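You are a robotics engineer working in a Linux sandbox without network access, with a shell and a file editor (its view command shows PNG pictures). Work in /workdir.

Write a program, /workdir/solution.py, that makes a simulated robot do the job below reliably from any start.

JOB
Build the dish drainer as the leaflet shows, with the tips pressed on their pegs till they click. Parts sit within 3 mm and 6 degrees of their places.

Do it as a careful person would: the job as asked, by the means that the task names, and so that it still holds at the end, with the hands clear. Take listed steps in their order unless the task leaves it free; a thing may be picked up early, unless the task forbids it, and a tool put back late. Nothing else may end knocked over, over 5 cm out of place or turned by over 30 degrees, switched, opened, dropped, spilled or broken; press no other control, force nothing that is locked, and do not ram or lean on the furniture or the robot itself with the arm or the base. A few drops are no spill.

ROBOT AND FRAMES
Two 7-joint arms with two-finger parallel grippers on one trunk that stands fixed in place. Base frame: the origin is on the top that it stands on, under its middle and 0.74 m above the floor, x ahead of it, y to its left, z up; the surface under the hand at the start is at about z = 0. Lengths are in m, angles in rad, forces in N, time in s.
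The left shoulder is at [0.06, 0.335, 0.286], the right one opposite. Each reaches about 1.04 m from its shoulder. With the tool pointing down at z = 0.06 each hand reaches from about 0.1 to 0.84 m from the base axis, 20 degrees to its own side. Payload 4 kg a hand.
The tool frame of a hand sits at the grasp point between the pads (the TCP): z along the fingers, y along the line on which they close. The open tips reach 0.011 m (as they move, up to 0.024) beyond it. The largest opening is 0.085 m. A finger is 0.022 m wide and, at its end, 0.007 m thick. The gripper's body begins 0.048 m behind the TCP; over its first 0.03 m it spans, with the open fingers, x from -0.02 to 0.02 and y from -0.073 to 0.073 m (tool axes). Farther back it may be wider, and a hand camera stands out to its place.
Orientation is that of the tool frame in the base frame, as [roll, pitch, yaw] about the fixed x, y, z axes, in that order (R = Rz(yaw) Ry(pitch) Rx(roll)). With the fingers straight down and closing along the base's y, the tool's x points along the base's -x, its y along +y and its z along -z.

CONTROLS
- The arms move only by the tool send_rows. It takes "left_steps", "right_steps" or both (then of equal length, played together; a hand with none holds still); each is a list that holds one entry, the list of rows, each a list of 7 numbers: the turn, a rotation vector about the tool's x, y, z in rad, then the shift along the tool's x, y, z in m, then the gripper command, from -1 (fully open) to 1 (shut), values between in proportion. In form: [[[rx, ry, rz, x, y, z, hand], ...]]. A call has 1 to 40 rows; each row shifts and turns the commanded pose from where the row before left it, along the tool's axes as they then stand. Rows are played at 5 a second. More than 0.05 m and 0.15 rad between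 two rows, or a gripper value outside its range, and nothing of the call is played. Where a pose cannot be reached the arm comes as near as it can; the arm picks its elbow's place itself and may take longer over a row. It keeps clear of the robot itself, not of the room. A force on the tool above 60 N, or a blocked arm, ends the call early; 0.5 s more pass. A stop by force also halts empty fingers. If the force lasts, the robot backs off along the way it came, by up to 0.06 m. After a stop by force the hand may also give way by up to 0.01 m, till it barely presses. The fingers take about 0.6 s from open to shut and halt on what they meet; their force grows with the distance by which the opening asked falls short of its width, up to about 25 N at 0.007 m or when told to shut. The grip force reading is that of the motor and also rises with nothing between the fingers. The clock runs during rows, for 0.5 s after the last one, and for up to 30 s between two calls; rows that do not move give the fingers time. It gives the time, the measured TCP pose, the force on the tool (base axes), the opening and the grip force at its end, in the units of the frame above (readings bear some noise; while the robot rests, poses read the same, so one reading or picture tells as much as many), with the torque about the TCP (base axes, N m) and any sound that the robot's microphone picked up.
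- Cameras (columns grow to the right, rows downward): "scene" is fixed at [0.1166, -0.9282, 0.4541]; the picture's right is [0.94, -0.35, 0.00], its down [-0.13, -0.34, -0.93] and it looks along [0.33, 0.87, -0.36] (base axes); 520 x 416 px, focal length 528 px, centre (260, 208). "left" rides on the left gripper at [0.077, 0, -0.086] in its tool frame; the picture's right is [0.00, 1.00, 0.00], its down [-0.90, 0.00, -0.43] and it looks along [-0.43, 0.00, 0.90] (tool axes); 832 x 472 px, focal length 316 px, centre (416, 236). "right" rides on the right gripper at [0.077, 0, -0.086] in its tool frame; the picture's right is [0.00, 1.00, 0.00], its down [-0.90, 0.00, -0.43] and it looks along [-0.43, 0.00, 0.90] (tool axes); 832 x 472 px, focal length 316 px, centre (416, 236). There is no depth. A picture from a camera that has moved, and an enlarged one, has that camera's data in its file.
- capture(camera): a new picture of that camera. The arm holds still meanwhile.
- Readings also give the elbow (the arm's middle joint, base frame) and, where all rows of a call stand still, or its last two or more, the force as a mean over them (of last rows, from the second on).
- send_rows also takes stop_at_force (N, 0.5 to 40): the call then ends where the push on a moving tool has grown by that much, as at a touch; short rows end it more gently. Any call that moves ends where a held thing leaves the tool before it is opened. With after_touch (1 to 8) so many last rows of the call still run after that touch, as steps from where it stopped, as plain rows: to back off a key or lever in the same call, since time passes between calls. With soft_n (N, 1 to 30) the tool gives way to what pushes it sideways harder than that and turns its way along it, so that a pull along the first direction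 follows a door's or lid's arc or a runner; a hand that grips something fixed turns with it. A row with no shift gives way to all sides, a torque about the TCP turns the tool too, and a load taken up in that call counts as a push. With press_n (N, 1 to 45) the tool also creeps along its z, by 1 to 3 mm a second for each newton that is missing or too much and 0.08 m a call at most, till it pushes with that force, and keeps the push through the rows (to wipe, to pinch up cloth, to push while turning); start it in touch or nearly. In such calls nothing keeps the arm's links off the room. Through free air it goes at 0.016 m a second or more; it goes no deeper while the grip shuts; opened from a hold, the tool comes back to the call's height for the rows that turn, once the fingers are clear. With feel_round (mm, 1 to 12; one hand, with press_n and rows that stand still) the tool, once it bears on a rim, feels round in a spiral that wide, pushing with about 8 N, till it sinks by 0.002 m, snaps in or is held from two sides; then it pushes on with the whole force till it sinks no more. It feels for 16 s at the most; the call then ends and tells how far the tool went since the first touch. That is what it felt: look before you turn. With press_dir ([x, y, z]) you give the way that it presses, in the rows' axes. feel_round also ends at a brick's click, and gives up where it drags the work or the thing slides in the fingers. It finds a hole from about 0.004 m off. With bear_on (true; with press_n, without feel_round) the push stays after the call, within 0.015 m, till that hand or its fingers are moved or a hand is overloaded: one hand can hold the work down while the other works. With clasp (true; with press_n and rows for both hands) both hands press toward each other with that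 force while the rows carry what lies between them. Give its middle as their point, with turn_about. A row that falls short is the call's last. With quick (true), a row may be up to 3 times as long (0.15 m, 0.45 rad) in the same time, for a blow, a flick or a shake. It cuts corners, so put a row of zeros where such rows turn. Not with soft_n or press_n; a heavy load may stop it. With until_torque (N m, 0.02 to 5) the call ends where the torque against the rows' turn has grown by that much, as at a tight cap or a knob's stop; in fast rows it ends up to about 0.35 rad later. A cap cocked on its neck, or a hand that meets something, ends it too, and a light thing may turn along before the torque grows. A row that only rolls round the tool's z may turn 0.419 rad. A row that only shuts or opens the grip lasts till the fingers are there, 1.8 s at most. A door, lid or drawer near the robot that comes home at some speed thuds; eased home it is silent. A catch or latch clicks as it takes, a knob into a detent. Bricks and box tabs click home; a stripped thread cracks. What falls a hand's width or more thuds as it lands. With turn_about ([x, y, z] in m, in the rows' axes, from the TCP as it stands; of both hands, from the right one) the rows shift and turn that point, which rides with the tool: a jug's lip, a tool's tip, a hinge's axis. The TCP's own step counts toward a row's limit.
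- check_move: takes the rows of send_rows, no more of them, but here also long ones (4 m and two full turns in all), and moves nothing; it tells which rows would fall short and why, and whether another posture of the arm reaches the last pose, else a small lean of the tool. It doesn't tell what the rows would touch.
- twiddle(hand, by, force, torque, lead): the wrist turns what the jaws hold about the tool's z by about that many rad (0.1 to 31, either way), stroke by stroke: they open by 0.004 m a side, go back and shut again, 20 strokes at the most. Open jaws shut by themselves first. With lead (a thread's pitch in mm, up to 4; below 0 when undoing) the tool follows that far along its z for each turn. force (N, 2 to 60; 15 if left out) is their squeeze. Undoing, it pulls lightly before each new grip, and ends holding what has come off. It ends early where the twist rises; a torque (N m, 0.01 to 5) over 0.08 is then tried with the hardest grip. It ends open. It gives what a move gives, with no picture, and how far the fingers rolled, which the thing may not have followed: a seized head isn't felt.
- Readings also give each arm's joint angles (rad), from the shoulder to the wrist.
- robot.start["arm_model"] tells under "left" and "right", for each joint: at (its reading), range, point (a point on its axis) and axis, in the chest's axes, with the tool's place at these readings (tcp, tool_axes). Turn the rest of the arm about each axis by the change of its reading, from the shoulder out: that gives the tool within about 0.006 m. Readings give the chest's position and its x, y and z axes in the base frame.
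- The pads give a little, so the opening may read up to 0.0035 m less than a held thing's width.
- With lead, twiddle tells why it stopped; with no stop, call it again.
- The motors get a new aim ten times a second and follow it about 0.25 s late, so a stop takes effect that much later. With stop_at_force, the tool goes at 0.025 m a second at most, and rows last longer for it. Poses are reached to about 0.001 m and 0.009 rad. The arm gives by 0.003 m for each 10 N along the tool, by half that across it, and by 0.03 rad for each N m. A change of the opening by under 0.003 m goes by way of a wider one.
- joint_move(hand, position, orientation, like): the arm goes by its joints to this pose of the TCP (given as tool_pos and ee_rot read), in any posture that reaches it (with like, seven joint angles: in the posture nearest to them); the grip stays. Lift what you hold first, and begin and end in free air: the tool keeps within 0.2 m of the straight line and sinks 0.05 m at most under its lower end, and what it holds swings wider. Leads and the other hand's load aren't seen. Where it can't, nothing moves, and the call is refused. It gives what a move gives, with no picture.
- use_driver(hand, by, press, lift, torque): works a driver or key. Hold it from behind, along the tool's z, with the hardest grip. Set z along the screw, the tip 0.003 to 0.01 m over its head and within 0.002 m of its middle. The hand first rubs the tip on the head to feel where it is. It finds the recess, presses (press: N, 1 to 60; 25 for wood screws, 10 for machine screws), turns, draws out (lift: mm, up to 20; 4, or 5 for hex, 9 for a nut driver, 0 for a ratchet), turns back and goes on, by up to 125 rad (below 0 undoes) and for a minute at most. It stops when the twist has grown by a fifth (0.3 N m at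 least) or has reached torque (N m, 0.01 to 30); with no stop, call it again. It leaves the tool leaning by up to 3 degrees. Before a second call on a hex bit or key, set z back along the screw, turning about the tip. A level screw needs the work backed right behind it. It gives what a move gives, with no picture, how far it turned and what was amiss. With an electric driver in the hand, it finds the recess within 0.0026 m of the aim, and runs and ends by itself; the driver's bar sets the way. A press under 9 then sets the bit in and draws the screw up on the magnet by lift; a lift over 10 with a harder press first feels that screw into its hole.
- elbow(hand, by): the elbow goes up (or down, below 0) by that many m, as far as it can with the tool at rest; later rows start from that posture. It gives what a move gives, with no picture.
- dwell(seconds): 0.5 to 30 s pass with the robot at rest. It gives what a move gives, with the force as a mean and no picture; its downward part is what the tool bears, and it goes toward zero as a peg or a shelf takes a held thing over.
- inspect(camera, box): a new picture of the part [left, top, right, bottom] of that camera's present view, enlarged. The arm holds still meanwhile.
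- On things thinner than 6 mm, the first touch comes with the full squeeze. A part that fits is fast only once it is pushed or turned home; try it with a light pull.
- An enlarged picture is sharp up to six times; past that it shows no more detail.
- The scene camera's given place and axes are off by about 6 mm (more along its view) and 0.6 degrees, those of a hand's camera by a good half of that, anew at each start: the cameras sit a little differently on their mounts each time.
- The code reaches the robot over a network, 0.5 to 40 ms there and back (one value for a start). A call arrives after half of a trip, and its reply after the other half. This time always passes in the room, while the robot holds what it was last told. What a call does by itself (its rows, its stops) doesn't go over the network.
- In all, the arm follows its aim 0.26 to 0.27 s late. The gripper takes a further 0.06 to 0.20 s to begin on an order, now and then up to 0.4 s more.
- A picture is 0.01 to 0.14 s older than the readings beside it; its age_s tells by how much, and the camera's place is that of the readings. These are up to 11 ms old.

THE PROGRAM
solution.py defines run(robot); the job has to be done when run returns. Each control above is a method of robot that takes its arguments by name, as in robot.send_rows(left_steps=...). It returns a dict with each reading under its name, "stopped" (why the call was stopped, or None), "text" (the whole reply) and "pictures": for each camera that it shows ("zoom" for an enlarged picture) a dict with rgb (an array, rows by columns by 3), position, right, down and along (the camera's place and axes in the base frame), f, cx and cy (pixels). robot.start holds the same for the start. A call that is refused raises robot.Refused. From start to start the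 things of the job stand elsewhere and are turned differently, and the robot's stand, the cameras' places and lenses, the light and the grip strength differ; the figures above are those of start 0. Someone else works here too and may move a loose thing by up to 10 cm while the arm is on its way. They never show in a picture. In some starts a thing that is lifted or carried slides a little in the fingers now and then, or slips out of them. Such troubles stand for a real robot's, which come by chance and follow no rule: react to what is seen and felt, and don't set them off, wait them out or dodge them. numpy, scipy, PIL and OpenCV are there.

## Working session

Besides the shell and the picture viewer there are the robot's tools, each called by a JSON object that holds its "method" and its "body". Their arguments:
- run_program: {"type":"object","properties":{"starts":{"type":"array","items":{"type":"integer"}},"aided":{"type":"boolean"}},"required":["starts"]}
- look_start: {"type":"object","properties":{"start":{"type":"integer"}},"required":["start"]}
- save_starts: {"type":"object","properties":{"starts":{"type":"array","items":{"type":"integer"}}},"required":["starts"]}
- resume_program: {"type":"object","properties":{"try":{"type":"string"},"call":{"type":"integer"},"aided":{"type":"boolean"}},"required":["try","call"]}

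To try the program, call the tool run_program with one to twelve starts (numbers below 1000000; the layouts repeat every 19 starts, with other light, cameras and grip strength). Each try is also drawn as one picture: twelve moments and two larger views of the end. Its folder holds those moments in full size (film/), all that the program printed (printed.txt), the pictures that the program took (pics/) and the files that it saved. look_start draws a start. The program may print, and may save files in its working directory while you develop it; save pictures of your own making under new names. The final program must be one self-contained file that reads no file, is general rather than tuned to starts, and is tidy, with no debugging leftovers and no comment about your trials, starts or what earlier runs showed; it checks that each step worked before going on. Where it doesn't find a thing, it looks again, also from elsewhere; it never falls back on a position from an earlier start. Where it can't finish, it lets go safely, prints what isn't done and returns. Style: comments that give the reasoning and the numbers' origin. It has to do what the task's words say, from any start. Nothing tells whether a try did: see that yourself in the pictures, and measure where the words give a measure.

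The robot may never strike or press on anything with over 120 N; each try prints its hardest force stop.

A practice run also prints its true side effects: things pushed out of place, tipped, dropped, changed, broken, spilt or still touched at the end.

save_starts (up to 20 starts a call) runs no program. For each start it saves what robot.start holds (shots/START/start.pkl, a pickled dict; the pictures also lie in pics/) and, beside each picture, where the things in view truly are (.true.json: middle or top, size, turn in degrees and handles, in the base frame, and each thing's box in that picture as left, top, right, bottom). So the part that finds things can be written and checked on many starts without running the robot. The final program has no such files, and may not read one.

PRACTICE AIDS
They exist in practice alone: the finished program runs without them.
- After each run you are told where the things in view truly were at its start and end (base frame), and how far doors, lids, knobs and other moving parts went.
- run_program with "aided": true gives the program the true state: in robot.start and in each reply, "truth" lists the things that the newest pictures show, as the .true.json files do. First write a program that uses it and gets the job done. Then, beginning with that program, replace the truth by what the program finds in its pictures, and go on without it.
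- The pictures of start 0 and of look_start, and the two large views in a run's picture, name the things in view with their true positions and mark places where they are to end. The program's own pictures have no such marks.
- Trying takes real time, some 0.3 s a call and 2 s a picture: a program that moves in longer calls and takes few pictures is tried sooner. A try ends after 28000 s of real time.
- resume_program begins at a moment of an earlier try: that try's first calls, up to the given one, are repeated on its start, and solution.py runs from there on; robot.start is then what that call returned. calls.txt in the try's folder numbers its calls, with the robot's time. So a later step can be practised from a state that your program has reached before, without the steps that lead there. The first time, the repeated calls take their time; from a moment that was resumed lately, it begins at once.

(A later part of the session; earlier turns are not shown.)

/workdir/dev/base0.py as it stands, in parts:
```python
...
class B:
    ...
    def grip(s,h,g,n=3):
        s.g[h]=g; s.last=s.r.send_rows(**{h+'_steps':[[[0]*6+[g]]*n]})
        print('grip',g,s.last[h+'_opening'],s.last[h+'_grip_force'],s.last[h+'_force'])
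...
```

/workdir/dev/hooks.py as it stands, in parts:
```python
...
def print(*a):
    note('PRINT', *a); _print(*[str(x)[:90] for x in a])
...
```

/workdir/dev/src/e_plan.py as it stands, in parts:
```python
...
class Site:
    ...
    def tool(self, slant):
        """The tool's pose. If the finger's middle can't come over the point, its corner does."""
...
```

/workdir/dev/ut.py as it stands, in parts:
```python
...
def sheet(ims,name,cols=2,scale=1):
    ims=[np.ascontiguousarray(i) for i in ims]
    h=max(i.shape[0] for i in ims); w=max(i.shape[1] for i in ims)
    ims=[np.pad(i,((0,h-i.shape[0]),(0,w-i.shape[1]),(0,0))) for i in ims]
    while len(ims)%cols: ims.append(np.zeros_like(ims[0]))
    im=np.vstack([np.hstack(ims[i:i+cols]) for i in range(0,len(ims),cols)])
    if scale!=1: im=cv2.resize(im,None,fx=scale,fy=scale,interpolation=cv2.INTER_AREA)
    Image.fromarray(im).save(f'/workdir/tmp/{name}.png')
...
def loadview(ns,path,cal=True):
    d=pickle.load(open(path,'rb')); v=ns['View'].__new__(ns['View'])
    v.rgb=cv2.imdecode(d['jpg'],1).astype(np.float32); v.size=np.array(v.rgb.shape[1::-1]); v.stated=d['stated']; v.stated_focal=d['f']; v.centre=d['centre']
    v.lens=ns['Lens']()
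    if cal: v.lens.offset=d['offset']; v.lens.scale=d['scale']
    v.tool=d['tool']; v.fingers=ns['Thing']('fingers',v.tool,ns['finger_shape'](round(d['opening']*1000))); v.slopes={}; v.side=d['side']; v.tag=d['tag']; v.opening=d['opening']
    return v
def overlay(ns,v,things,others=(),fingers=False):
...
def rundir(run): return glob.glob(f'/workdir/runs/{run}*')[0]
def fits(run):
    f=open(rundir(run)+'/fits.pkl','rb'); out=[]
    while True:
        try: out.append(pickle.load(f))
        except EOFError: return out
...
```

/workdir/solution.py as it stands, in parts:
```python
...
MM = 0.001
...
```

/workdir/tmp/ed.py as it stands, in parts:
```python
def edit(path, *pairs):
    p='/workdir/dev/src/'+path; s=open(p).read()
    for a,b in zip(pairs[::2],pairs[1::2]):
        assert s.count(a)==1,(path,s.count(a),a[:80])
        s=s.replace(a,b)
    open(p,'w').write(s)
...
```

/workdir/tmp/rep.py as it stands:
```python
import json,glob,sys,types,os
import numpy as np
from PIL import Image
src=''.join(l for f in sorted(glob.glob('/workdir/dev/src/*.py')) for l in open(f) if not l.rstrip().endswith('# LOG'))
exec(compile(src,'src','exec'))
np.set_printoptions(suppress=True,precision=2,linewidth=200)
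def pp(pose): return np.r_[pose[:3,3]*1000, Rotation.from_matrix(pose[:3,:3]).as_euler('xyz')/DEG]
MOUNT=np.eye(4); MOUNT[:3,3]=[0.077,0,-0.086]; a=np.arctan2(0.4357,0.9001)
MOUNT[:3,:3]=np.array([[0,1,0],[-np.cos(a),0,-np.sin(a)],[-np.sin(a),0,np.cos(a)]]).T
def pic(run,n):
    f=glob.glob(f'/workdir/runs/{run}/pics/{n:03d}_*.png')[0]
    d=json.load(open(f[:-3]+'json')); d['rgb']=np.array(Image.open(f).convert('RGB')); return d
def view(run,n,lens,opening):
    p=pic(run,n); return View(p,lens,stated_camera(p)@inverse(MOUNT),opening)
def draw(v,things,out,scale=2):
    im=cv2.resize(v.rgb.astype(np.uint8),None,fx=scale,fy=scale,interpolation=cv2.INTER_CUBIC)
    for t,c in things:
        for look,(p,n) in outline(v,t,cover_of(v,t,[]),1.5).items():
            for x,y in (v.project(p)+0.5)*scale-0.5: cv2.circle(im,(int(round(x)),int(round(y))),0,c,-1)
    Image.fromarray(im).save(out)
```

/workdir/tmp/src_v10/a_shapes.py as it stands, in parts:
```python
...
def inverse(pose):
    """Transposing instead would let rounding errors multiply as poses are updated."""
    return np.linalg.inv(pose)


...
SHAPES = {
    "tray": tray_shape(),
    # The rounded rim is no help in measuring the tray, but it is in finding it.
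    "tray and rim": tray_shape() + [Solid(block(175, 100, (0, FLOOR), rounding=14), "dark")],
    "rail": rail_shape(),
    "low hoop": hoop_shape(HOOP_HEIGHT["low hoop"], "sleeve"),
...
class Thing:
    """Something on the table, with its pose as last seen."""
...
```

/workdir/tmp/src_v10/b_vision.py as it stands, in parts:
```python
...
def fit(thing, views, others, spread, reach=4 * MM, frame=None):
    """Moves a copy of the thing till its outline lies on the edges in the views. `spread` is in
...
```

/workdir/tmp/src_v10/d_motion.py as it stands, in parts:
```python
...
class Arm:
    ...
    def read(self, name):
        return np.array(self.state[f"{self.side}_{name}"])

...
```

```bash
cd /workdir/tmp; cat > r11.py <<'E'
import sys; sys.path.insert(0,'/workdir/dev')
from ut import *
exec(open('rep.py').read())
ns=globals()
run='032_start189'; F=fits(run)
sel=[f for f in F if f['kind']=='divider edge-on' and f['views'] and 229<=f['views'][0]<=240]
ims=[]
for yawspread in (0.7,0.2):
    held=None; row=[]
    for n in range(229,241):
        f=[f for f in sel if f['views'][0]==n][0]
        v=loadview(ns,f'{rundir(run)}/v{n:03d}.pkl')
        if held is None: held=inverse(v.tool)@f['start']; first=held
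        others=[Thing(k,p) for k,p in f['others'] if k in SHAPES]
        pads=inverse(f['start'])@f['frame']
        sp=f['spread'].copy(); sp[5]*=yawspread/0.7
        t=Thing('divider edge-on',v.tool@held)
        pose,share,_=fit(t,[v],others,sp,f['reach'],t.pose@pads)
        held=inverse(v.tool)@pose
        row.append((pp(inverse(first)@held)[[1,5]],share))
        if n==230: t.pose=pose; ims.append(overlay(ns,v,[t],others))
    print(yawspread,' '.join(f'[y{a[0]:+.1f} yaw{a[1]:+.1f} {s:.2f}]' for a,s in row))
sheet(ims,'m1',2)
E
python r11.py
```

```text
0.7 [y-0.2 yaw+0.2 0.75] [y-0.3 yaw+0.3 0.77] [y+0.5 yaw+1.1 0.62] [y+0.4 yaw+1.1 0.73] [y+0.6 yaw+1.4 0.64] [y+0.5 yaw+1.4 0.72] [y+0.6 yaw+1.5 0.74] [y+0.5 yaw+1.6 0.78] [y+0.6 yaw+1.7 0.66] [y+0.5 yaw+1.8 0.74] [y+0.6 yaw+1.8 0.71] [y+0.5 yaw+2.0 0.73]
0.2 [y-0.3 yaw+0.0 0.75] [y-0.4 yaw+0.0 0.73] [y-0.4 yaw+0.0 0.74] [y-0.3 yaw+0.0 0.72] [y-0.3 yaw+0.0 0.83] [y-0.3 yaw+0.0 0.71] [y-0.2 yaw+0.0 0.83] [y-0.4 yaw+0.0 0.72] [y-0.4 yaw+0.0 0.83] [y-0.4 yaw+0.0 0.71] [y-0.2 yaw+0.0 0.90] [y-0.4 yaw+0.1 0.70]
```

View /workdir/tmp/m1.png

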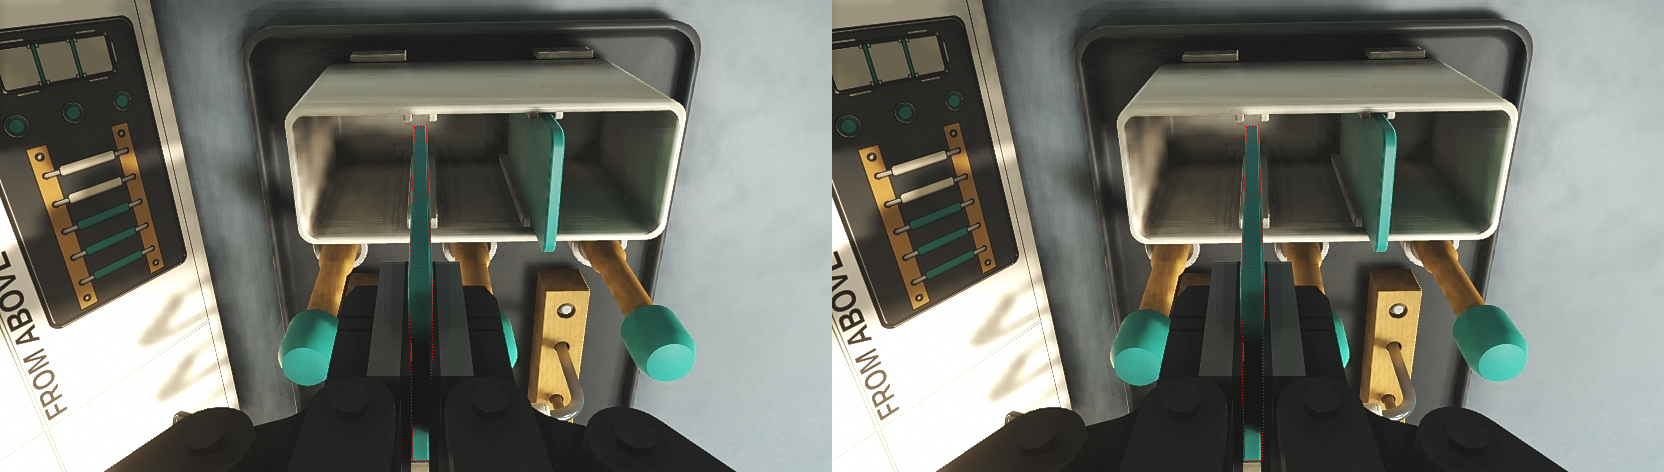

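```bash
cd /workdir; grep -n "spread_of" dev/src/*.py; sed -n '/def measure_held/,/^def /p' dev/src/g_job.py | head -120; cat dev/build.sh
```

```text
dev/src/b_vision.py:223:def spread_of(x=0.0, y=0.0, z=0.0, roll=0.0, pitch=0.0, yaw=0.0):
dev/src/b_vision.py:270:    spread = np.r_[spread_of(20, 20, 0.5, yaw=5), spread_of(5, 5, 8, 0.6, 0.6, 0.6), 0.008]
dev/src/c_find.py:183:    spread = spread_of(doubt_mm, doubt_mm, 0.3, sway, 0, spin)
dev/src/c_find.py:186:        spread = spread_of(1.5, doubt_mm)
dev/src/c_find.py:196:    pose, share, length = fit(thing, views, others, spread_of(1.5, 1.5, 0.5, 1, 1, 1))
dev/src/c_find.py:349:                thing.pose, share, _ = fit(thing, near, known, spread_of(5, 5, 6, 12, 12, 8),
dev/src/c_find.py:409:    spread = spread_of(4, 4, 8, 12, 12, 0 if kind in ROUND_KINDS else 10)
dev/src/c_find.py:419:        flat.pose, share, _ = fit(flat, views, known, spread_of(3, 3, yaw=3), 3 * MM,
dev/src/f_bench.py:271:        pose, share, length = fit(whole, [view], others, spread_of(3, 3, yaw=1), 5 * MM)
dev/src/f_bench.py:328:        pose, share, _ = fit(holder, [view], self.things(), spread_of(3, 3, yaw=2), 5 * MM)
dev/src/g_job.py:127:        spread = spread_of(2, 0.7, 2, 3 if loose else 0.7, 3.5, 1.5 if grip.site.flat else 0.7)
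dev/src/g_job.py:131:        note('  held', change * [1e3, 1e3, 1e3, 57.3, 57.3, 57.3], share, _, view.number, '!!' if np.abs(change / spread_of(2, 2, 2, 2.5, 2.5, 2.5)).max() > 1 else '')  # LOG
dev/src/g_job.py:224:                pose, share, _ = fit(base, [view], self.things(), spread_of(1.5, 1.5, yaw=0.4),
dev/src/g_job.py:318:        spread = spread_of(1, 1, 0.7, 2, 1, 0 if thing.kind in ROUND_KINDS else 2)
    def measure_held(self, view, search):
        """Finds the part in the fingers. Between flat pads it can slide and pitch; it can also
        roll on a hoop's round sleeve or in a small pinch. `search` is for when it may have done
        so. Gives the share of its outline that lies on edges."""
        grip = self.grip
        thing, pads = grip.thing, grip.site.frame
        believed = grip.arm.pose @ grip.held
        loose = thing.kind.endswith("hoop") or grip.site.flat
        rolls = (0, -4, 4, -8, 8, -13, 13) if loose and thing.kind != "peg" else (0,)
        model, pitches, reach = thing.kind, (0, -8, 8), 4 * MM
        if thing.kind == "divider" and not loose:
            # Only its short end tells its pitch, too little to rank guesses: so it is sought afar.
            model, pitches, reach = "divider edge-on", (0,), (16 if search else 4) * MM
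        slid = believed @ shift(z=-3 * MM)
        starts = [believed] + [slid @ about(pads, turn(roll * DEG, pitch * DEG))
                               for roll in rolls for pitch in pitches if search]
        spread = spread_of(2, 0.7, 2, 3 if loose else 0.7, 3.5, 1.5 if grip.site.flat else 0.7)
        thing.pose, share, _ = best_fit(model, starts, [view], self.things(thing),
                                        spread * (1 if search else 0.6), pads, reach)
        change = step_of(inverse(believed @ pads) @ thing.pose @ pads)  # LOG
        note('  held', change * [1e3, 1e3, 1e3, 57.3, 57.3, 57.3], share, _, view.number, '!!' if np.abs(change / spread_of(2, 2, 2, 2.5, 2.5, 2.5)).max() > 1 else '')  # LOG
        grip.held = inverse(grip.arm.pose) @ thing.pose
        return share

    def sink(self, goal, height, force, stride):
        """Lowers the part to `height` over where the tool's pose `goal` has it, or till it meets
        something. Gives how far over that place it then is."""
        grip = self.grip
        foot = grip.held[:3, 3]

        def gap():
            return apply(grip.arm.pose, foot)[2] - apply(goal, foot)[2]

        if gap() > height:
            grip.arm.feel([0, 0, height - gap()], force, stride)
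            self.check_hold()
        note('  sink', round(height * 1000), force, '->', (apply(grip.arm.pose, foot) - apply(goal, foot)) * 1000, grip.arm.read('force'))  # LOG
        return gap()

    def set_down(self, pose, short=0.0):
        """Puts the held part down at a pose outside the drainer. It may tip or roll there, so it
        has to be looked for afterwards."""
        grip = self.grip
        self.take_over(grip.arm)
        self.go(grip.arm, raised(grip.tool_for(pose), 0.04))
        self.measure_held(grip.arm.look(), True)
        goal = grip.tool_for(pose)
        grip.arm.settle(raised(goal, 0.03), grip.held[:3, 3])
        self.sink(goal, short or -2 * MM, 3, 2 * MM)
        self.lose(grip.thing, "")
        self.let_go()

    def put_back(self):
        """Sets down a part that could not be placed. The place where it was taken is tried once,
        if the hand still has room there; after that a free spot, with the same side down."""
        grip = self.grip
        cloud = cloud_of(self.things(grip.thing))
        choices = [[grip.start]] if grip.may_return else []
        grip.may_return = False
        for spots in choices + [free_poses(grip.thing.kind, grip.start, self.area, cloud)]:
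            # Room is judged 3 mm up, since the fingers may have touched the floor in taking it.
            _, end = best_end(grip.arm, spots, inverse(grip.held), grip.site.width,
                              [(grip.opening, 3 * MM, 0)], cloud, DEAREST)
            note('  put back', len(spots), _, end and pp(end[0]))  # LOG
            if end:
                return self.set_down(end[0])
        raise DeadEnd("there is no place to set it down")

    def shove(self, thing):
        """Pushes a part that no hand can get round to where it has more room."""
        stroke = shove_for(self.arms, thing, cloud_of(self.things(thing)))
        if stroke is None:
            self.lose(thing, "")
            raise DeadEnd("there is none that a hand can get at")
        arm, first, last = stroke
        note('  shove !!', arm.side, pp(first), pp(last))  # LOG
        self.take_over(arm)
        arm.set_opening(0)
        self.go(arm, raised(first, 0.09))
        self.lose(thing, "")
        if not arm.feel([0, 0, -0.05], 4, 5 * MM):
            arm.settle(raised(first, 0.04))
            # Only a touch tells the floor's height well enough to get hold of a flat divider.
            arm.feel([0, 0, -0.044], 2, 1.5 * MM)
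            arm.follow([raised(arm.pose, 1.5 * MM)])
        # Fingertips that have met a rim beside the part may still be low enough to push it.
        if distance(arm.pose, first) < max(5 * MM, 0.6 * np.ptp(thing.corners()[:, 2])):
            arm.feel((last - first)[:3, 3], 4)
            arm.follow([shift(*(first - last)[:3, 3] * 2 * MM / distance(first, last)) @ arm.pose])
        else:
            arm.failed.append(first)
        note('  shoved to', pp(arm.pose), arm.read('force'))  # LOG
        self.move(arm, straight(arm.pose, raised(arm.pose, 0.13), 0.015))

    # Putting it in

    def home_for(self, seat, thing):
        return nearest_like(seat.kind, seat.pose(self.tray), thing.pose)

    def aim(self, seat, nudge):
        """Measures the part in the fingers and its seat in one enlarged picture, so that the
        errors of arm and camera cancel, and puts the part 4 mm over the seat's mouth. Gives the
        tool's pose with the part at home."""
        grip = self.grip
        arm, thing = grip.arm, grip.thing
        for _ in range(3):
            home = self.home_for(seat, thing)
            before = grip.tool_for(home)
            view = arm.look(np.vstack([thing.corners(), Thing(thing.kind, home).corners(),
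                                       box_round(home, 45, 45, (20,))]))
            if self.measure_held(view, False) < 0.7:
                self.measure_held(view, True)
            for base in seat.bases(self.tray):
                pose, share, _ = fit(base, [view], self.things(), spread_of(1.5, 1.5, yaw=0.4),
                                     2.5 * MM, shift(*home[:3, 3]))
                note('  base', base.kind, (pp(pose) - pp(base.pose))[[0, 1, 5]], share, _)  # LOG
                if share > 0.6:
                    base.pose = pose
            goal = grip.tool_for(self.home_for(seat, thing))
            aside = shift(*home[:3, :2] @ nudge * MM)
#!/bin/bash
cd /workdir/dev
if [ "$1" = final ]; then python - <<'P'
import glob
parts=[''.join(l for l in open(f) if not l.rstrip().endswith('# LOG')).strip('\n') for f in sorted(glob.glob('src/*.py'))]
open('../solution.py','w').write('\n\n\n'.join(parts)+'\n')
P
else cat src/*.py hooks.py $1 > ../solution.py; fi
python -m py_compile ../solution.py
```

```bash
cd /workdir/tmp; cp -r ../dev/src src_v11; python - <<'E'
from ed import *
edit('g_job.py',
'''        model, pitches, reach = thing.kind, (0, -8, 8), 4 * MM
        if thing.kind == "divider" and not loose:
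            # Only its short end tells its pitch, too little to rank guesses: so it is sought afar.
            model, pitches, reach = "divider edge-on", (0,), (16 if search else 4) * MM
''',
'''        model, pitches, reach = thing.kind, (0, -8, 8), 4 * MM
        yaw = 1.5 if grip.site.flat else 0.7
        if thing.kind == "divider" and not loose:
            # Only its short end tells its pitch, too little to rank guesses: so it is sought afar.
            # Its yaw hardly shows from the edge, but the pads on its faces keep it square.
            model, pitches, reach, yaw = "divider edge-on", (0,), (16 if search else 4) * MM, 0.2
''',
'''3.5, 1.5 if grip.site.flat else 0.7)''','''3.5, yaw)''')
E
cd ..; dev/build.sh final; awk 'length>100' solution.py | head; grep -n "note(\|LOG\|pp(" solution.py | head; python -m pyflakes solution.py 2>&1 | head; wc -l solution.py; cp solution.py tmp/final_033.py; sed -n 1,420p solution.py
```

```text
615:LOG_MIXES = {"teal": [(-1.4, 1.4, 0)], "wood": [(0.2, 2.0, -2.0)], "white": [LIGHTER],
618:LOOKS = list(LOG_MIXES)
684:    for look, mix in [(look, mix) for look in looks for mix in LOG_MIXES[LOOKS[look]]]:
755:                     if look in LOG_MIXES)
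758:            if look in LOG_MIXES:
761:                drop = ((inside - outside) @ np.transpose(LOG_MIXES[look])).max(1)
python3.13: No module named pyflakes
2488 solution.py
"""Builds the dish drainer in the order of its leaflet: rails, hoops, pegs, tips, cup, dividers.

Every thing has a model made of convex solids. Its pose is found by laying the model's outline
on the edges in the hand cameras' pictures. The fits leave under 1 mm of play while a camera sits
some millimetres off its stated place, so each camera is first calibrated on the tray. Each part
is then looked at before it is gripped, measured in the fingers just above its seat, lowered with
a force stop, and looked at again once it is let go. A tip is pressed till its click is heard.

A part that has been moved or has slipped out of the fingers is searched for. If it then lies so
that no grip leads to its seat, it is passed from hand to hand, laid down another way first, or
pushed to where the fingers have room.
"""
import functools
import itertools

import cv2
import numpy as np
from scipy.ndimage import gaussian_filter1d, label, maximum_filter
from scipy.spatial import ConvexHull, KDTree
from scipy.spatial.transform import Rotation

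MM = 0.001
DEG = np.pi / 180
UP = np.array([0.0, 0.0, 1.0])


class Trouble(Exception):
    """A step did not work; the text says what was seen or felt."""


class DeadEnd(Trouble):
    """All that could be thought of was tried, so more than one more go is of no use."""


# ---------------------------------------------------------------------------------------------
# Poses: 4 x 4 matrices, in metres
# ---------------------------------------------------------------------------------------------

def shift(x=0.0, y=0.0, z=0.0):
    pose = np.eye(4)
    pose[:3, 3] = x, y, z
    return pose


def turn(x=0.0, y=0.0, z=0.0):
    """The pose that turns by this rotation vector."""
    pose = np.eye(4)
    pose[:3, :3] = Rotation.from_rotvec([x, y, z]).as_matrix()
    return pose


def inverse(pose):
    """Transposing instead would let rounding errors multiply as poses are updated."""
    return np.linalg.inv(pose)


def apply(pose, points):
    return np.asarray(points) @ pose[:3, :3].T + pose[:3, 3]


def step_of(pose):
    """Shift and rotation vector of a pose, as six numbers."""
    return np.r_[pose[:3, 3], Rotation.from_matrix(pose[:3, :3]).as_rotvec()]


def pose_of(step):
    return shift(*step[:3]) @ turn(*step[3:6])


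def heading(pose):
    return np.arctan2(pose[1, 0], pose[0, 0])


def lean(pose):
    """Angle between the pose's z and the vertical."""
    return np.arccos(np.clip(pose[2, 2], -1, 1))


def distance(a, b):
    return np.linalg.norm(a[:3, 3] - b[:3, 3])


def angle_between(a, b):
    return np.arccos(np.clip(((a[:3, :3] * b[:3, :3]).sum() - 1) / 2, -1, 1))


def about(frame, change):
    """A change that is given in the axes of `frame`."""
    return frame @ change @ inverse(frame)


def wrap(angle):
    return (angle + np.pi) % (2 * np.pi) - np.pi


HAND_DOWN = turn(y=np.pi)


# ---------------------------------------------------------------------------------------------
# Shapes. All sizes are in mm, measured in enlarged pictures from calibrated hand cameras.
# ---------------------------------------------------------------------------------------------

class Solid:
    """A convex piece of a thing. `look` names its colour; None is for a piece that is only in
    the way. A "hole" is a flat dark spot that faces along the thing's z, or down if at z = 0."""

    def __init__(self, points_mm, look=None):
        self.points = np.asarray(points_mm, float) * MM
        self.look = look
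        self.stuff = look and look.split()[0]
        self.centre = (self.points.min(0) + self.points.max(0)) / 2
        self.radius = np.linalg.norm(self.points - self.centre, axis=1).max()

    def planes(self):
        return np.unique(ConvexHull(self.points).equations.round(7), axis=0)

    def surface(self):
        """Points all over the faces: 3 mm apart, and further on large pieces."""
        spacing = max(3 * MM, self.radius / 30)
        points = []
        for a, b, c in self.points[ConvexHull(self.points).simplices]:
            count = int(max(np.linalg.norm(side) for side in (b - a, c - a, c - b)) / spacing) + 1
            u, v = np.mgrid[:count + 1, :count + 1].reshape(2, -1, 1) / count
            points.append((a + u * (b - a) + v * (c - a))[(u + v).ravel() <= 1])
        points = np.vstack(points)
        return points[np.unique((points / spacing).round(), axis=0, return_index=True)[1]]


def moved(shape, pose):
    return [Solid(apply(pose, solid.points) / MM, solid.look) for solid in shape]


def lathe(profile, x=0.0, y=0.0, sides=32):
    """Corners of a round piece; `profile` lists (radius, z)."""
    angles = np.arange(sides) * 2 * np.pi / sides
    return np.array([[x + r * np.cos(a), y + r * np.sin(a), z] for r, z in profile for a in angles])


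def block(half_x, half_y, heights, x=0.0, y=0.0, rounding=0.0):
    """Corners of a box whose upright edges may be rounded."""
    rim = []
    for quarter, (sx, sy) in enumerate([(1, 1), (-1, 1), (-1, -1), (1, -1)]):
        for a in np.linspace(0, np.pi / 2, 5 if rounding else 1) + quarter * np.pi / 2:
            rim.append([x + sx * (half_x - rounding) + rounding * np.cos(a),
                        y + sy * (half_y - rounding) + rounding * np.sin(a)])
    return np.array([[px, py, z] for z in heights for px, py in rim])


def rod(start, end, radius, sides=16):
    """Corners of a cylinder between two points (x, z) of the plane y = 0."""
    (x0, z0), (x1, z1) = start, end
    across = np.array([z0 - z1, 0, x1 - x0]) / np.hypot(x1 - x0, z1 - z0)
    angles = np.arange(sides) * 2 * np.pi / sides
    ring = radius * (np.outer(np.cos(angles), [0, 1, 0]) + np.outer(np.sin(angles), across))
    return np.vstack([ring + [x0, 0, z0], ring + [x1, 0, z1]])


# The tray's x runs from its hoop end to its cup end, as in the leaflet's view from above.
FLOOR = 8.5
RAIL_X, RAIL_Y, PIN_SPAN = -58, 50, 95
HOOP_PITCH = 36
HOOP_HEIGHT = {"low hoop": 70, "tall hoop": 105}
SOCKET_X, SOCKET_Y = 76, 62
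CUP_X = 135
SLOT_Y = 21.3


def tray_shape():
    solids = [Solid(block(175, 100, (FLOOR - 0.5, FLOOR), rounding=14))]
    for s, t in itertools.product((-1, 1), repeat=2):
        pin = lathe([(4, FLOOR), (4, 26), (2, 29)], RAIL_X + s * PIN_SPAN, t * RAIL_Y, 20)
        solids.append(Solid(pin, "white"))
        solids.append(Solid(block(1.45, 11.9, (FLOOR, 20), CUP_X + s * 27.5, t * 40), "white"))
    for s in (-1, 1):
        solids.append(Solid(block(11.9, 1.45, (FLOOR, 20), CUP_X, s * 67.5), "white"))
        solids.append(Solid(block(161, 1.5, (0, 15.2), y=s * 98.4)))
        solids.append(Solid(block(1.5, 86, (0, 15.2), x=s * 173.4)))
    for s in (-1, 0, 1):
        solids.append(Solid(lathe([(13.1, FLOOR), (13.1, 29.7)], SOCKET_X, s * SOCKET_Y), "white"))
    return solids


def rail_shape():
    holes = [(3.85, k * HOOP_PITCH) for k in range(-2, 3)] + [(4.65, s * PIN_SPAN) for s in (-1, 1)]
    return ([Solid(block(107, 10.9, (0, 22)), "wood")]
            + [Solid(lathe([(r, 22)], x, sides=24), "hole") for r, x in holes])


def hoop_shape(height, look):
    """6 mm wire with round-ended legs 100 mm apart, bends of 14 mm radius and a sleeve on top."""
    solids = [Solid(rod((-33, height), (33, height), 6.1, 24), look)]
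    for s in (-1, 1):
        bend = [(s * (36 + 14 * np.cos(a)), height - 14 + 14 * np.sin(a))
                for a in np.linspace(0, np.pi / 2, 4)]
        solids.append(Solid(lathe([(1.2, 0.2), (2.4, 1.2), (3, 3), (3, 40)], s * 50, sides=16),
                            "steel end"))
        line = [(s * 50, 39)] + bend[:-1] + [(s * 32, height)]
        solids += [Solid(rod(a, b, 3), "steel") for a, b in zip(line, line[1:])]
    return solids


def cup_shape():
    """A floor and four walls, 3 mm thick."""
    corners = np.vstack([block(65, 25, (0, 79.5), rounding=6), block(62, 22, (0, 79.5))])
    walls = [corners[s * corners[:, axis] >= inner] for axis, inner in enumerate((62, 22))
             for s in (-1, 1)]
    return ([Solid(wall, "cup") for wall in walls + [block(65, 25, (0, 3), rounding=6)]]
            + [Solid(block(62, 22, (79.5,), rounding=3), "hole")])


def leaflet_shape():
    """The card leans back along x and makes a wedge with its prop. Its white edge can be faint,
    so the dark picture of the drainer from above helps to know it."""
    slope = np.array([185, 0, 263]) / np.hypot(185, 263)
    card = [[x, y, z] for x, z in ((0, 2), (185, 265), (188, 263), (3, 0)) for y in (-212, 212)]
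    picture = [up * slope + [0, y, 2] for up in (11, 75) for y in (-42, -162)]
    wedge = card + [[193, -212, 0], [193, 212, 0]]
    return [Solid(card, "cup"), Solid(picture, "hole"), Solid(wedge)]


SHAPES = {
    "tray": tray_shape(),
    # The rounded rim is no help in measuring the tray, but it is in finding it.
    "tray and rim": tray_shape() + [Solid(block(175, 100, (0, FLOOR), rounding=14), "dark")],
    "rail": rail_shape(),
    "low hoop": hoop_shape(HOOP_HEIGHT["low hoop"], "sleeve"),
    "tall hoop": hoop_shape(HOOP_HEIGHT["tall hoop"], "teal"),
    "peg": [Solid(lathe([(8, 0), (8, 36), (6, 40)]), "wood"),
            Solid(lathe([(6, 30), (6, 97), (4.2, 100)]), "wood")],
    "tip": [Solid(lathe([(10.45, 0), (10.45, 15.3), (8, 20)], sides=40), "teal"),
            Solid(lathe([(6.5, 0)]), "hole")],
    "cup": cup_shape(),
    "divider": [Solid(block(21, 46, (-1.8, 1.8), y=46, rounding=4)[:, [0, 2, 1]], "teal")],
    "hoop holder": [Solid(block(68, 105, (0, 8)), "brown")]
    + [Solid(block(60, 8, (8, 30), y=k * 42)) for k in range(-2, 3)],
    "peg holder": [Solid(block(28, 110, (0, 8)), "brown")]
    + [Solid(lathe([(13, 8), (13, 29)], y=k * 45, sides=12)) for k in (-2, -1, 0)]
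    + [Solid(block(26, 7, (8, 29), y=k * 45)) for k in (1, 2)],
    "leaflet": leaflet_shape(),
    # Left of the hoop holder stand someone else's bottles and a tap, up to 0.2 m high.
    "neighbour": [Solid(block(300, 120, (0, 220), y=640))],
}
SHAPES.update({"sleeve of " + kind: SHAPES[kind][:1] for kind in HOOP_HEIGHT})
# Seen edge-on, a divider's end is easily mixed up with the cup's rim unless only colour counts.
SHAPES["divider edge-on"] = [Solid(SHAPES["divider"][0].points / MM, "teal alone")]
ROUND_KINDS = ("peg", "tip")
ON_THE_TABLE = {"rail": 2, "cup": 1, "tip": 3}  # the parts that stand by themselves
# What each holder brings, on its floor of 8 mm. It is much easier to know with its parts in it.
SLOTS = {holder: [(kind, shift(0, (k - 2) * pitch * MM, 8 * MM)) for k, kind in enumerate(kinds)]
         for holder, pitch, kinds in (("hoop holder", 42, ["low hoop"] * 2 + ["tall hoop"] * 3),
                                      ("peg holder", 45, ["peg"] * 3 + ["divider"] * 2))}
SHAPES.update({"full " + holder: sum((moved(SHAPES[kind], pose) for kind, pose in slots),
                                     SHAPES[holder]) for holder, slots in SLOTS.items()})


def finger_reach(opening):
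    """How far the fingertips stand out past the TCP: they swing on links of 57 mm."""
    return (np.sqrt(57 ** 2 - (opening / MM / 2 - 5) ** 2) - 35.3) * MM


@functools.lru_cache(maxsize=None)
def finger_shape(opening_mm):
    """The two fingers with their links, and the palm, in the tool frame."""
    inner, end = opening_mm / 2, finger_reach(opening_mm * MM) / MM
    elbow = -66 - 0.28 * opening_mm
    outlines = [(11, [(inner, end), (inner + 7, end), (inner + 13, end - 7),
                      (inner + 13, end - 38), (inner, end - 38)]),
                (19.5, [(inner, end - 40), (inner + 13, end - 38), (20, -82), (6, -82)]),
                (14, [(inner + 10, end - 40), (inner + 30, end - 44), (68, elbow + 4),
                      (60, elbow - 6), (inner + 10, end - 54)])]
    solids = [Solid([[x, s * y, z] for x in (-half, half) for y, z in outline])
              for half, outline in outlines for s in (-1, 1)]
    palm = [[x, s * y, z] for s in (-1, 1) for w, y, z in ((16, 22, -50), (20, 42, -85))
            for x in (-w, w)]
    return solids + [Solid(palm)]


# The rest of the hand: its body, the camera, the box opposite, the wrist's housing and the wrist.
HAND_SHAPE = [Solid(lathe([(40, -85), (40, -150)], sides=12)),
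              Solid(block(22, 17, (-84, -118), x=78)),
              Solid(block(13, 17, (-82, -120), x=-43)),
              Solid(block(25, 46, (-142, -167), x=56)),
              Solid(lathe([(42, -150), (48, -340)], sides=12))]

# The feet of the two arms and the camera post between them, in the base frame.
ROBOT_SHAPE = [Solid(lathe([(50, 0), (50, 340)], x, y, 12))
               for x, y in ((60, 335), (0, 0), (60, -335))]


class Thing:
    """Something on the table, with its pose as last seen."""

    def __init__(self, kind, pose, shape=None):
        self.kind = kind
        self.pose = pose
        self.shape = shape or SHAPES[kind]
        self.holder = None  # while it stands in one

    def corners(self):
        return apply(self.pose, np.vstack([solid.points for solid in self.shape]))

    def surface(self):
        return apply(self.pose, np.vstack([solid.surface for solid in self.shape
                                           if solid.look != "hole"]))

    def middle(self):
        corners = self.corners()
        return (corners.min(0) + corners.max(0)) / 2


# ---------------------------------------------------------------------------------------------
# Seeing
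# ---------------------------------------------------------------------------------------------

# For each look, the mixes of red, green and blue that drop where one leaves such a thing. A drop
# in such a mix keeps its place under any colour cast. Between the fingers teal goes nearly black.
# Steel mirrors what is round it, so either way counts; a leg's end is only clear over its hole.
BRIGHT, DARK, WARM, TEAL = np.array([(0.5, 0.4, 0.1), (-0.5, -0.5, 0.0), (1.0, 0.2, -0.8),
                                     (-1.0, 0.7, 0.3)])
EDGE_MIXES = {"white": [BRIGHT], "hole": [DARK], "dark": [DARK], "wood": [(0.8, 0.2, -1.0)],
              "teal": [TEAL, 0.3 * DARK], "teal alone": [TEAL], "cup": [WARM, 0.4 * BRIGHT],
              "brown": [(0.3, -0.4, -0.6)], "sleeve": [BRIGHT, (1.5, 0, -1.5)],
              "steel": [BRIGHT, DARK], "steel end": [BRIGHT]}
WEAK_EDGE = 3.0  # grey levels a pixel; the cameras' grain stays below this after smoothing


class Lens:
    """How a hand camera differs from its stated place and focal length."""

    def __init__(self):
        self.offset = np.eye(4)
        self.scale = 1.0


class View:
    """A picture from a hand camera, with the pose that the hand had."""

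    def __init__(self, picture, lens, tool, opening):
        self.rgb = picture["rgb"].astype(np.float32)
        self.size = np.array(self.rgb.shape[1::-1])
        self.stated = stated_camera(picture)
        self.stated_focal = picture["f"]
        self.centre = np.array([picture["cx"], picture["cy"]]) - 0.5
        self.lens = lens
        self.tool = tool
        self.fingers = Thing("fingers", tool, finger_shape(round(opening / MM)))

    @property
    def camera(self):
        return self.stated @ self.lens.offset

    @property
    def focal(self):
        return self.stated_focal * self.lens.scale

    def project(self, points):
        """Pixels of points in the base frame. What is behind the camera lands far outside."""
        local = apply(inverse(self.camera), points)
        return local[..., :2] / np.maximum(local[..., 2:], 5 * MM) * self.focal + self.centre

    def shows(self, pixels, border=3):
        return ((pixels >= border) & (pixels <= self.size - 1 - border)).all(-1)

    def pixel_size(self, point):
        """The width in m that one pixel covers at this point."""
        return max(apply(inverse(self.camera), point)[2], 0.03) / self.focal

    def colours(self, pixels):
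        pixels = pixels.astype(np.float32)
        return cv2.remap(self.rgb, pixels[..., 0], pixels[..., 1], cv2.INTER_LINEAR,
                         borderMode=cv2.BORDER_REPLICATE)


def stated_camera(picture):
    left, _, right = np.linalg.svd(np.array([picture[k] for k in ("right", "down", "along")]).T)
    pose = shift(*picture["position"])
    pose[:3, :3] = left @ right
    return pose


class Shadow:
    """The convex patch that one solid covers in a view."""

    def __init__(self, view, solid, pose):
        self.solid, self.pose = solid, pose
        points = apply(pose, solid.points)
        pixels = view.project(points)
        order = cv2.convexHull(pixels.astype(np.float32), returnPoints=False).ravel()
        self.points, self.pixels = points[order], pixels[order]
        sides = np.roll(self.pixels, -1, 0) - self.pixels
        self.lengths = np.maximum(np.hypot(*sides.T), 1e-6)
        self.normals = np.c_[sides[:, 1], -sides[:, 0]] / self.lengths[:, None]
        self.low, self.high = self.pixels.min(0), self.pixels.max(0)

    def rim(self, spacing):
        """Points round the patch's rim, `spacing` pixels apart, and their outward normals."""
        ends = np.r_[0, np.cumsum(self.lengths)]
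        along = np.arange(spacing / 2, ends[-1], spacing)
        side = np.searchsorted(ends, along, "right") - 1
        part = ((along - ends[side]) / self.lengths[side])[:, None]
        points = self.points[side] * (1 - part) + np.roll(self.points, -1, 0)[side] * part
        return points, self.normals[side]

    def covers(self, pixels, margin):
        offsets = (self.pixels * self.normals).sum(1)
        return (pixels @ self.normals.T - offsets).max(1) < margin

    def in_front_of(self, eye, points):
        """Whether the rays from the eye enter this solid before they reach their points."""
        to_solid = inverse(self.pose)
        eye, points = apply(to_solid, eye), apply(to_solid, points)
        planes = self.solid.planes
        height = planes[:, :3] @ eye + planes[:, 3]
        facing = height > 0
        lengths = np.linalg.norm(points - eye, axis=1)
        rays = (points - eye) / lengths[:, None]
        entry = (height[facing] / np.maximum(-rays @ planes[facing, :3].T, 1e-9)).max(1, initial=0)
        # A ray that only grazes the solid passes it at its far end at the latest.
```

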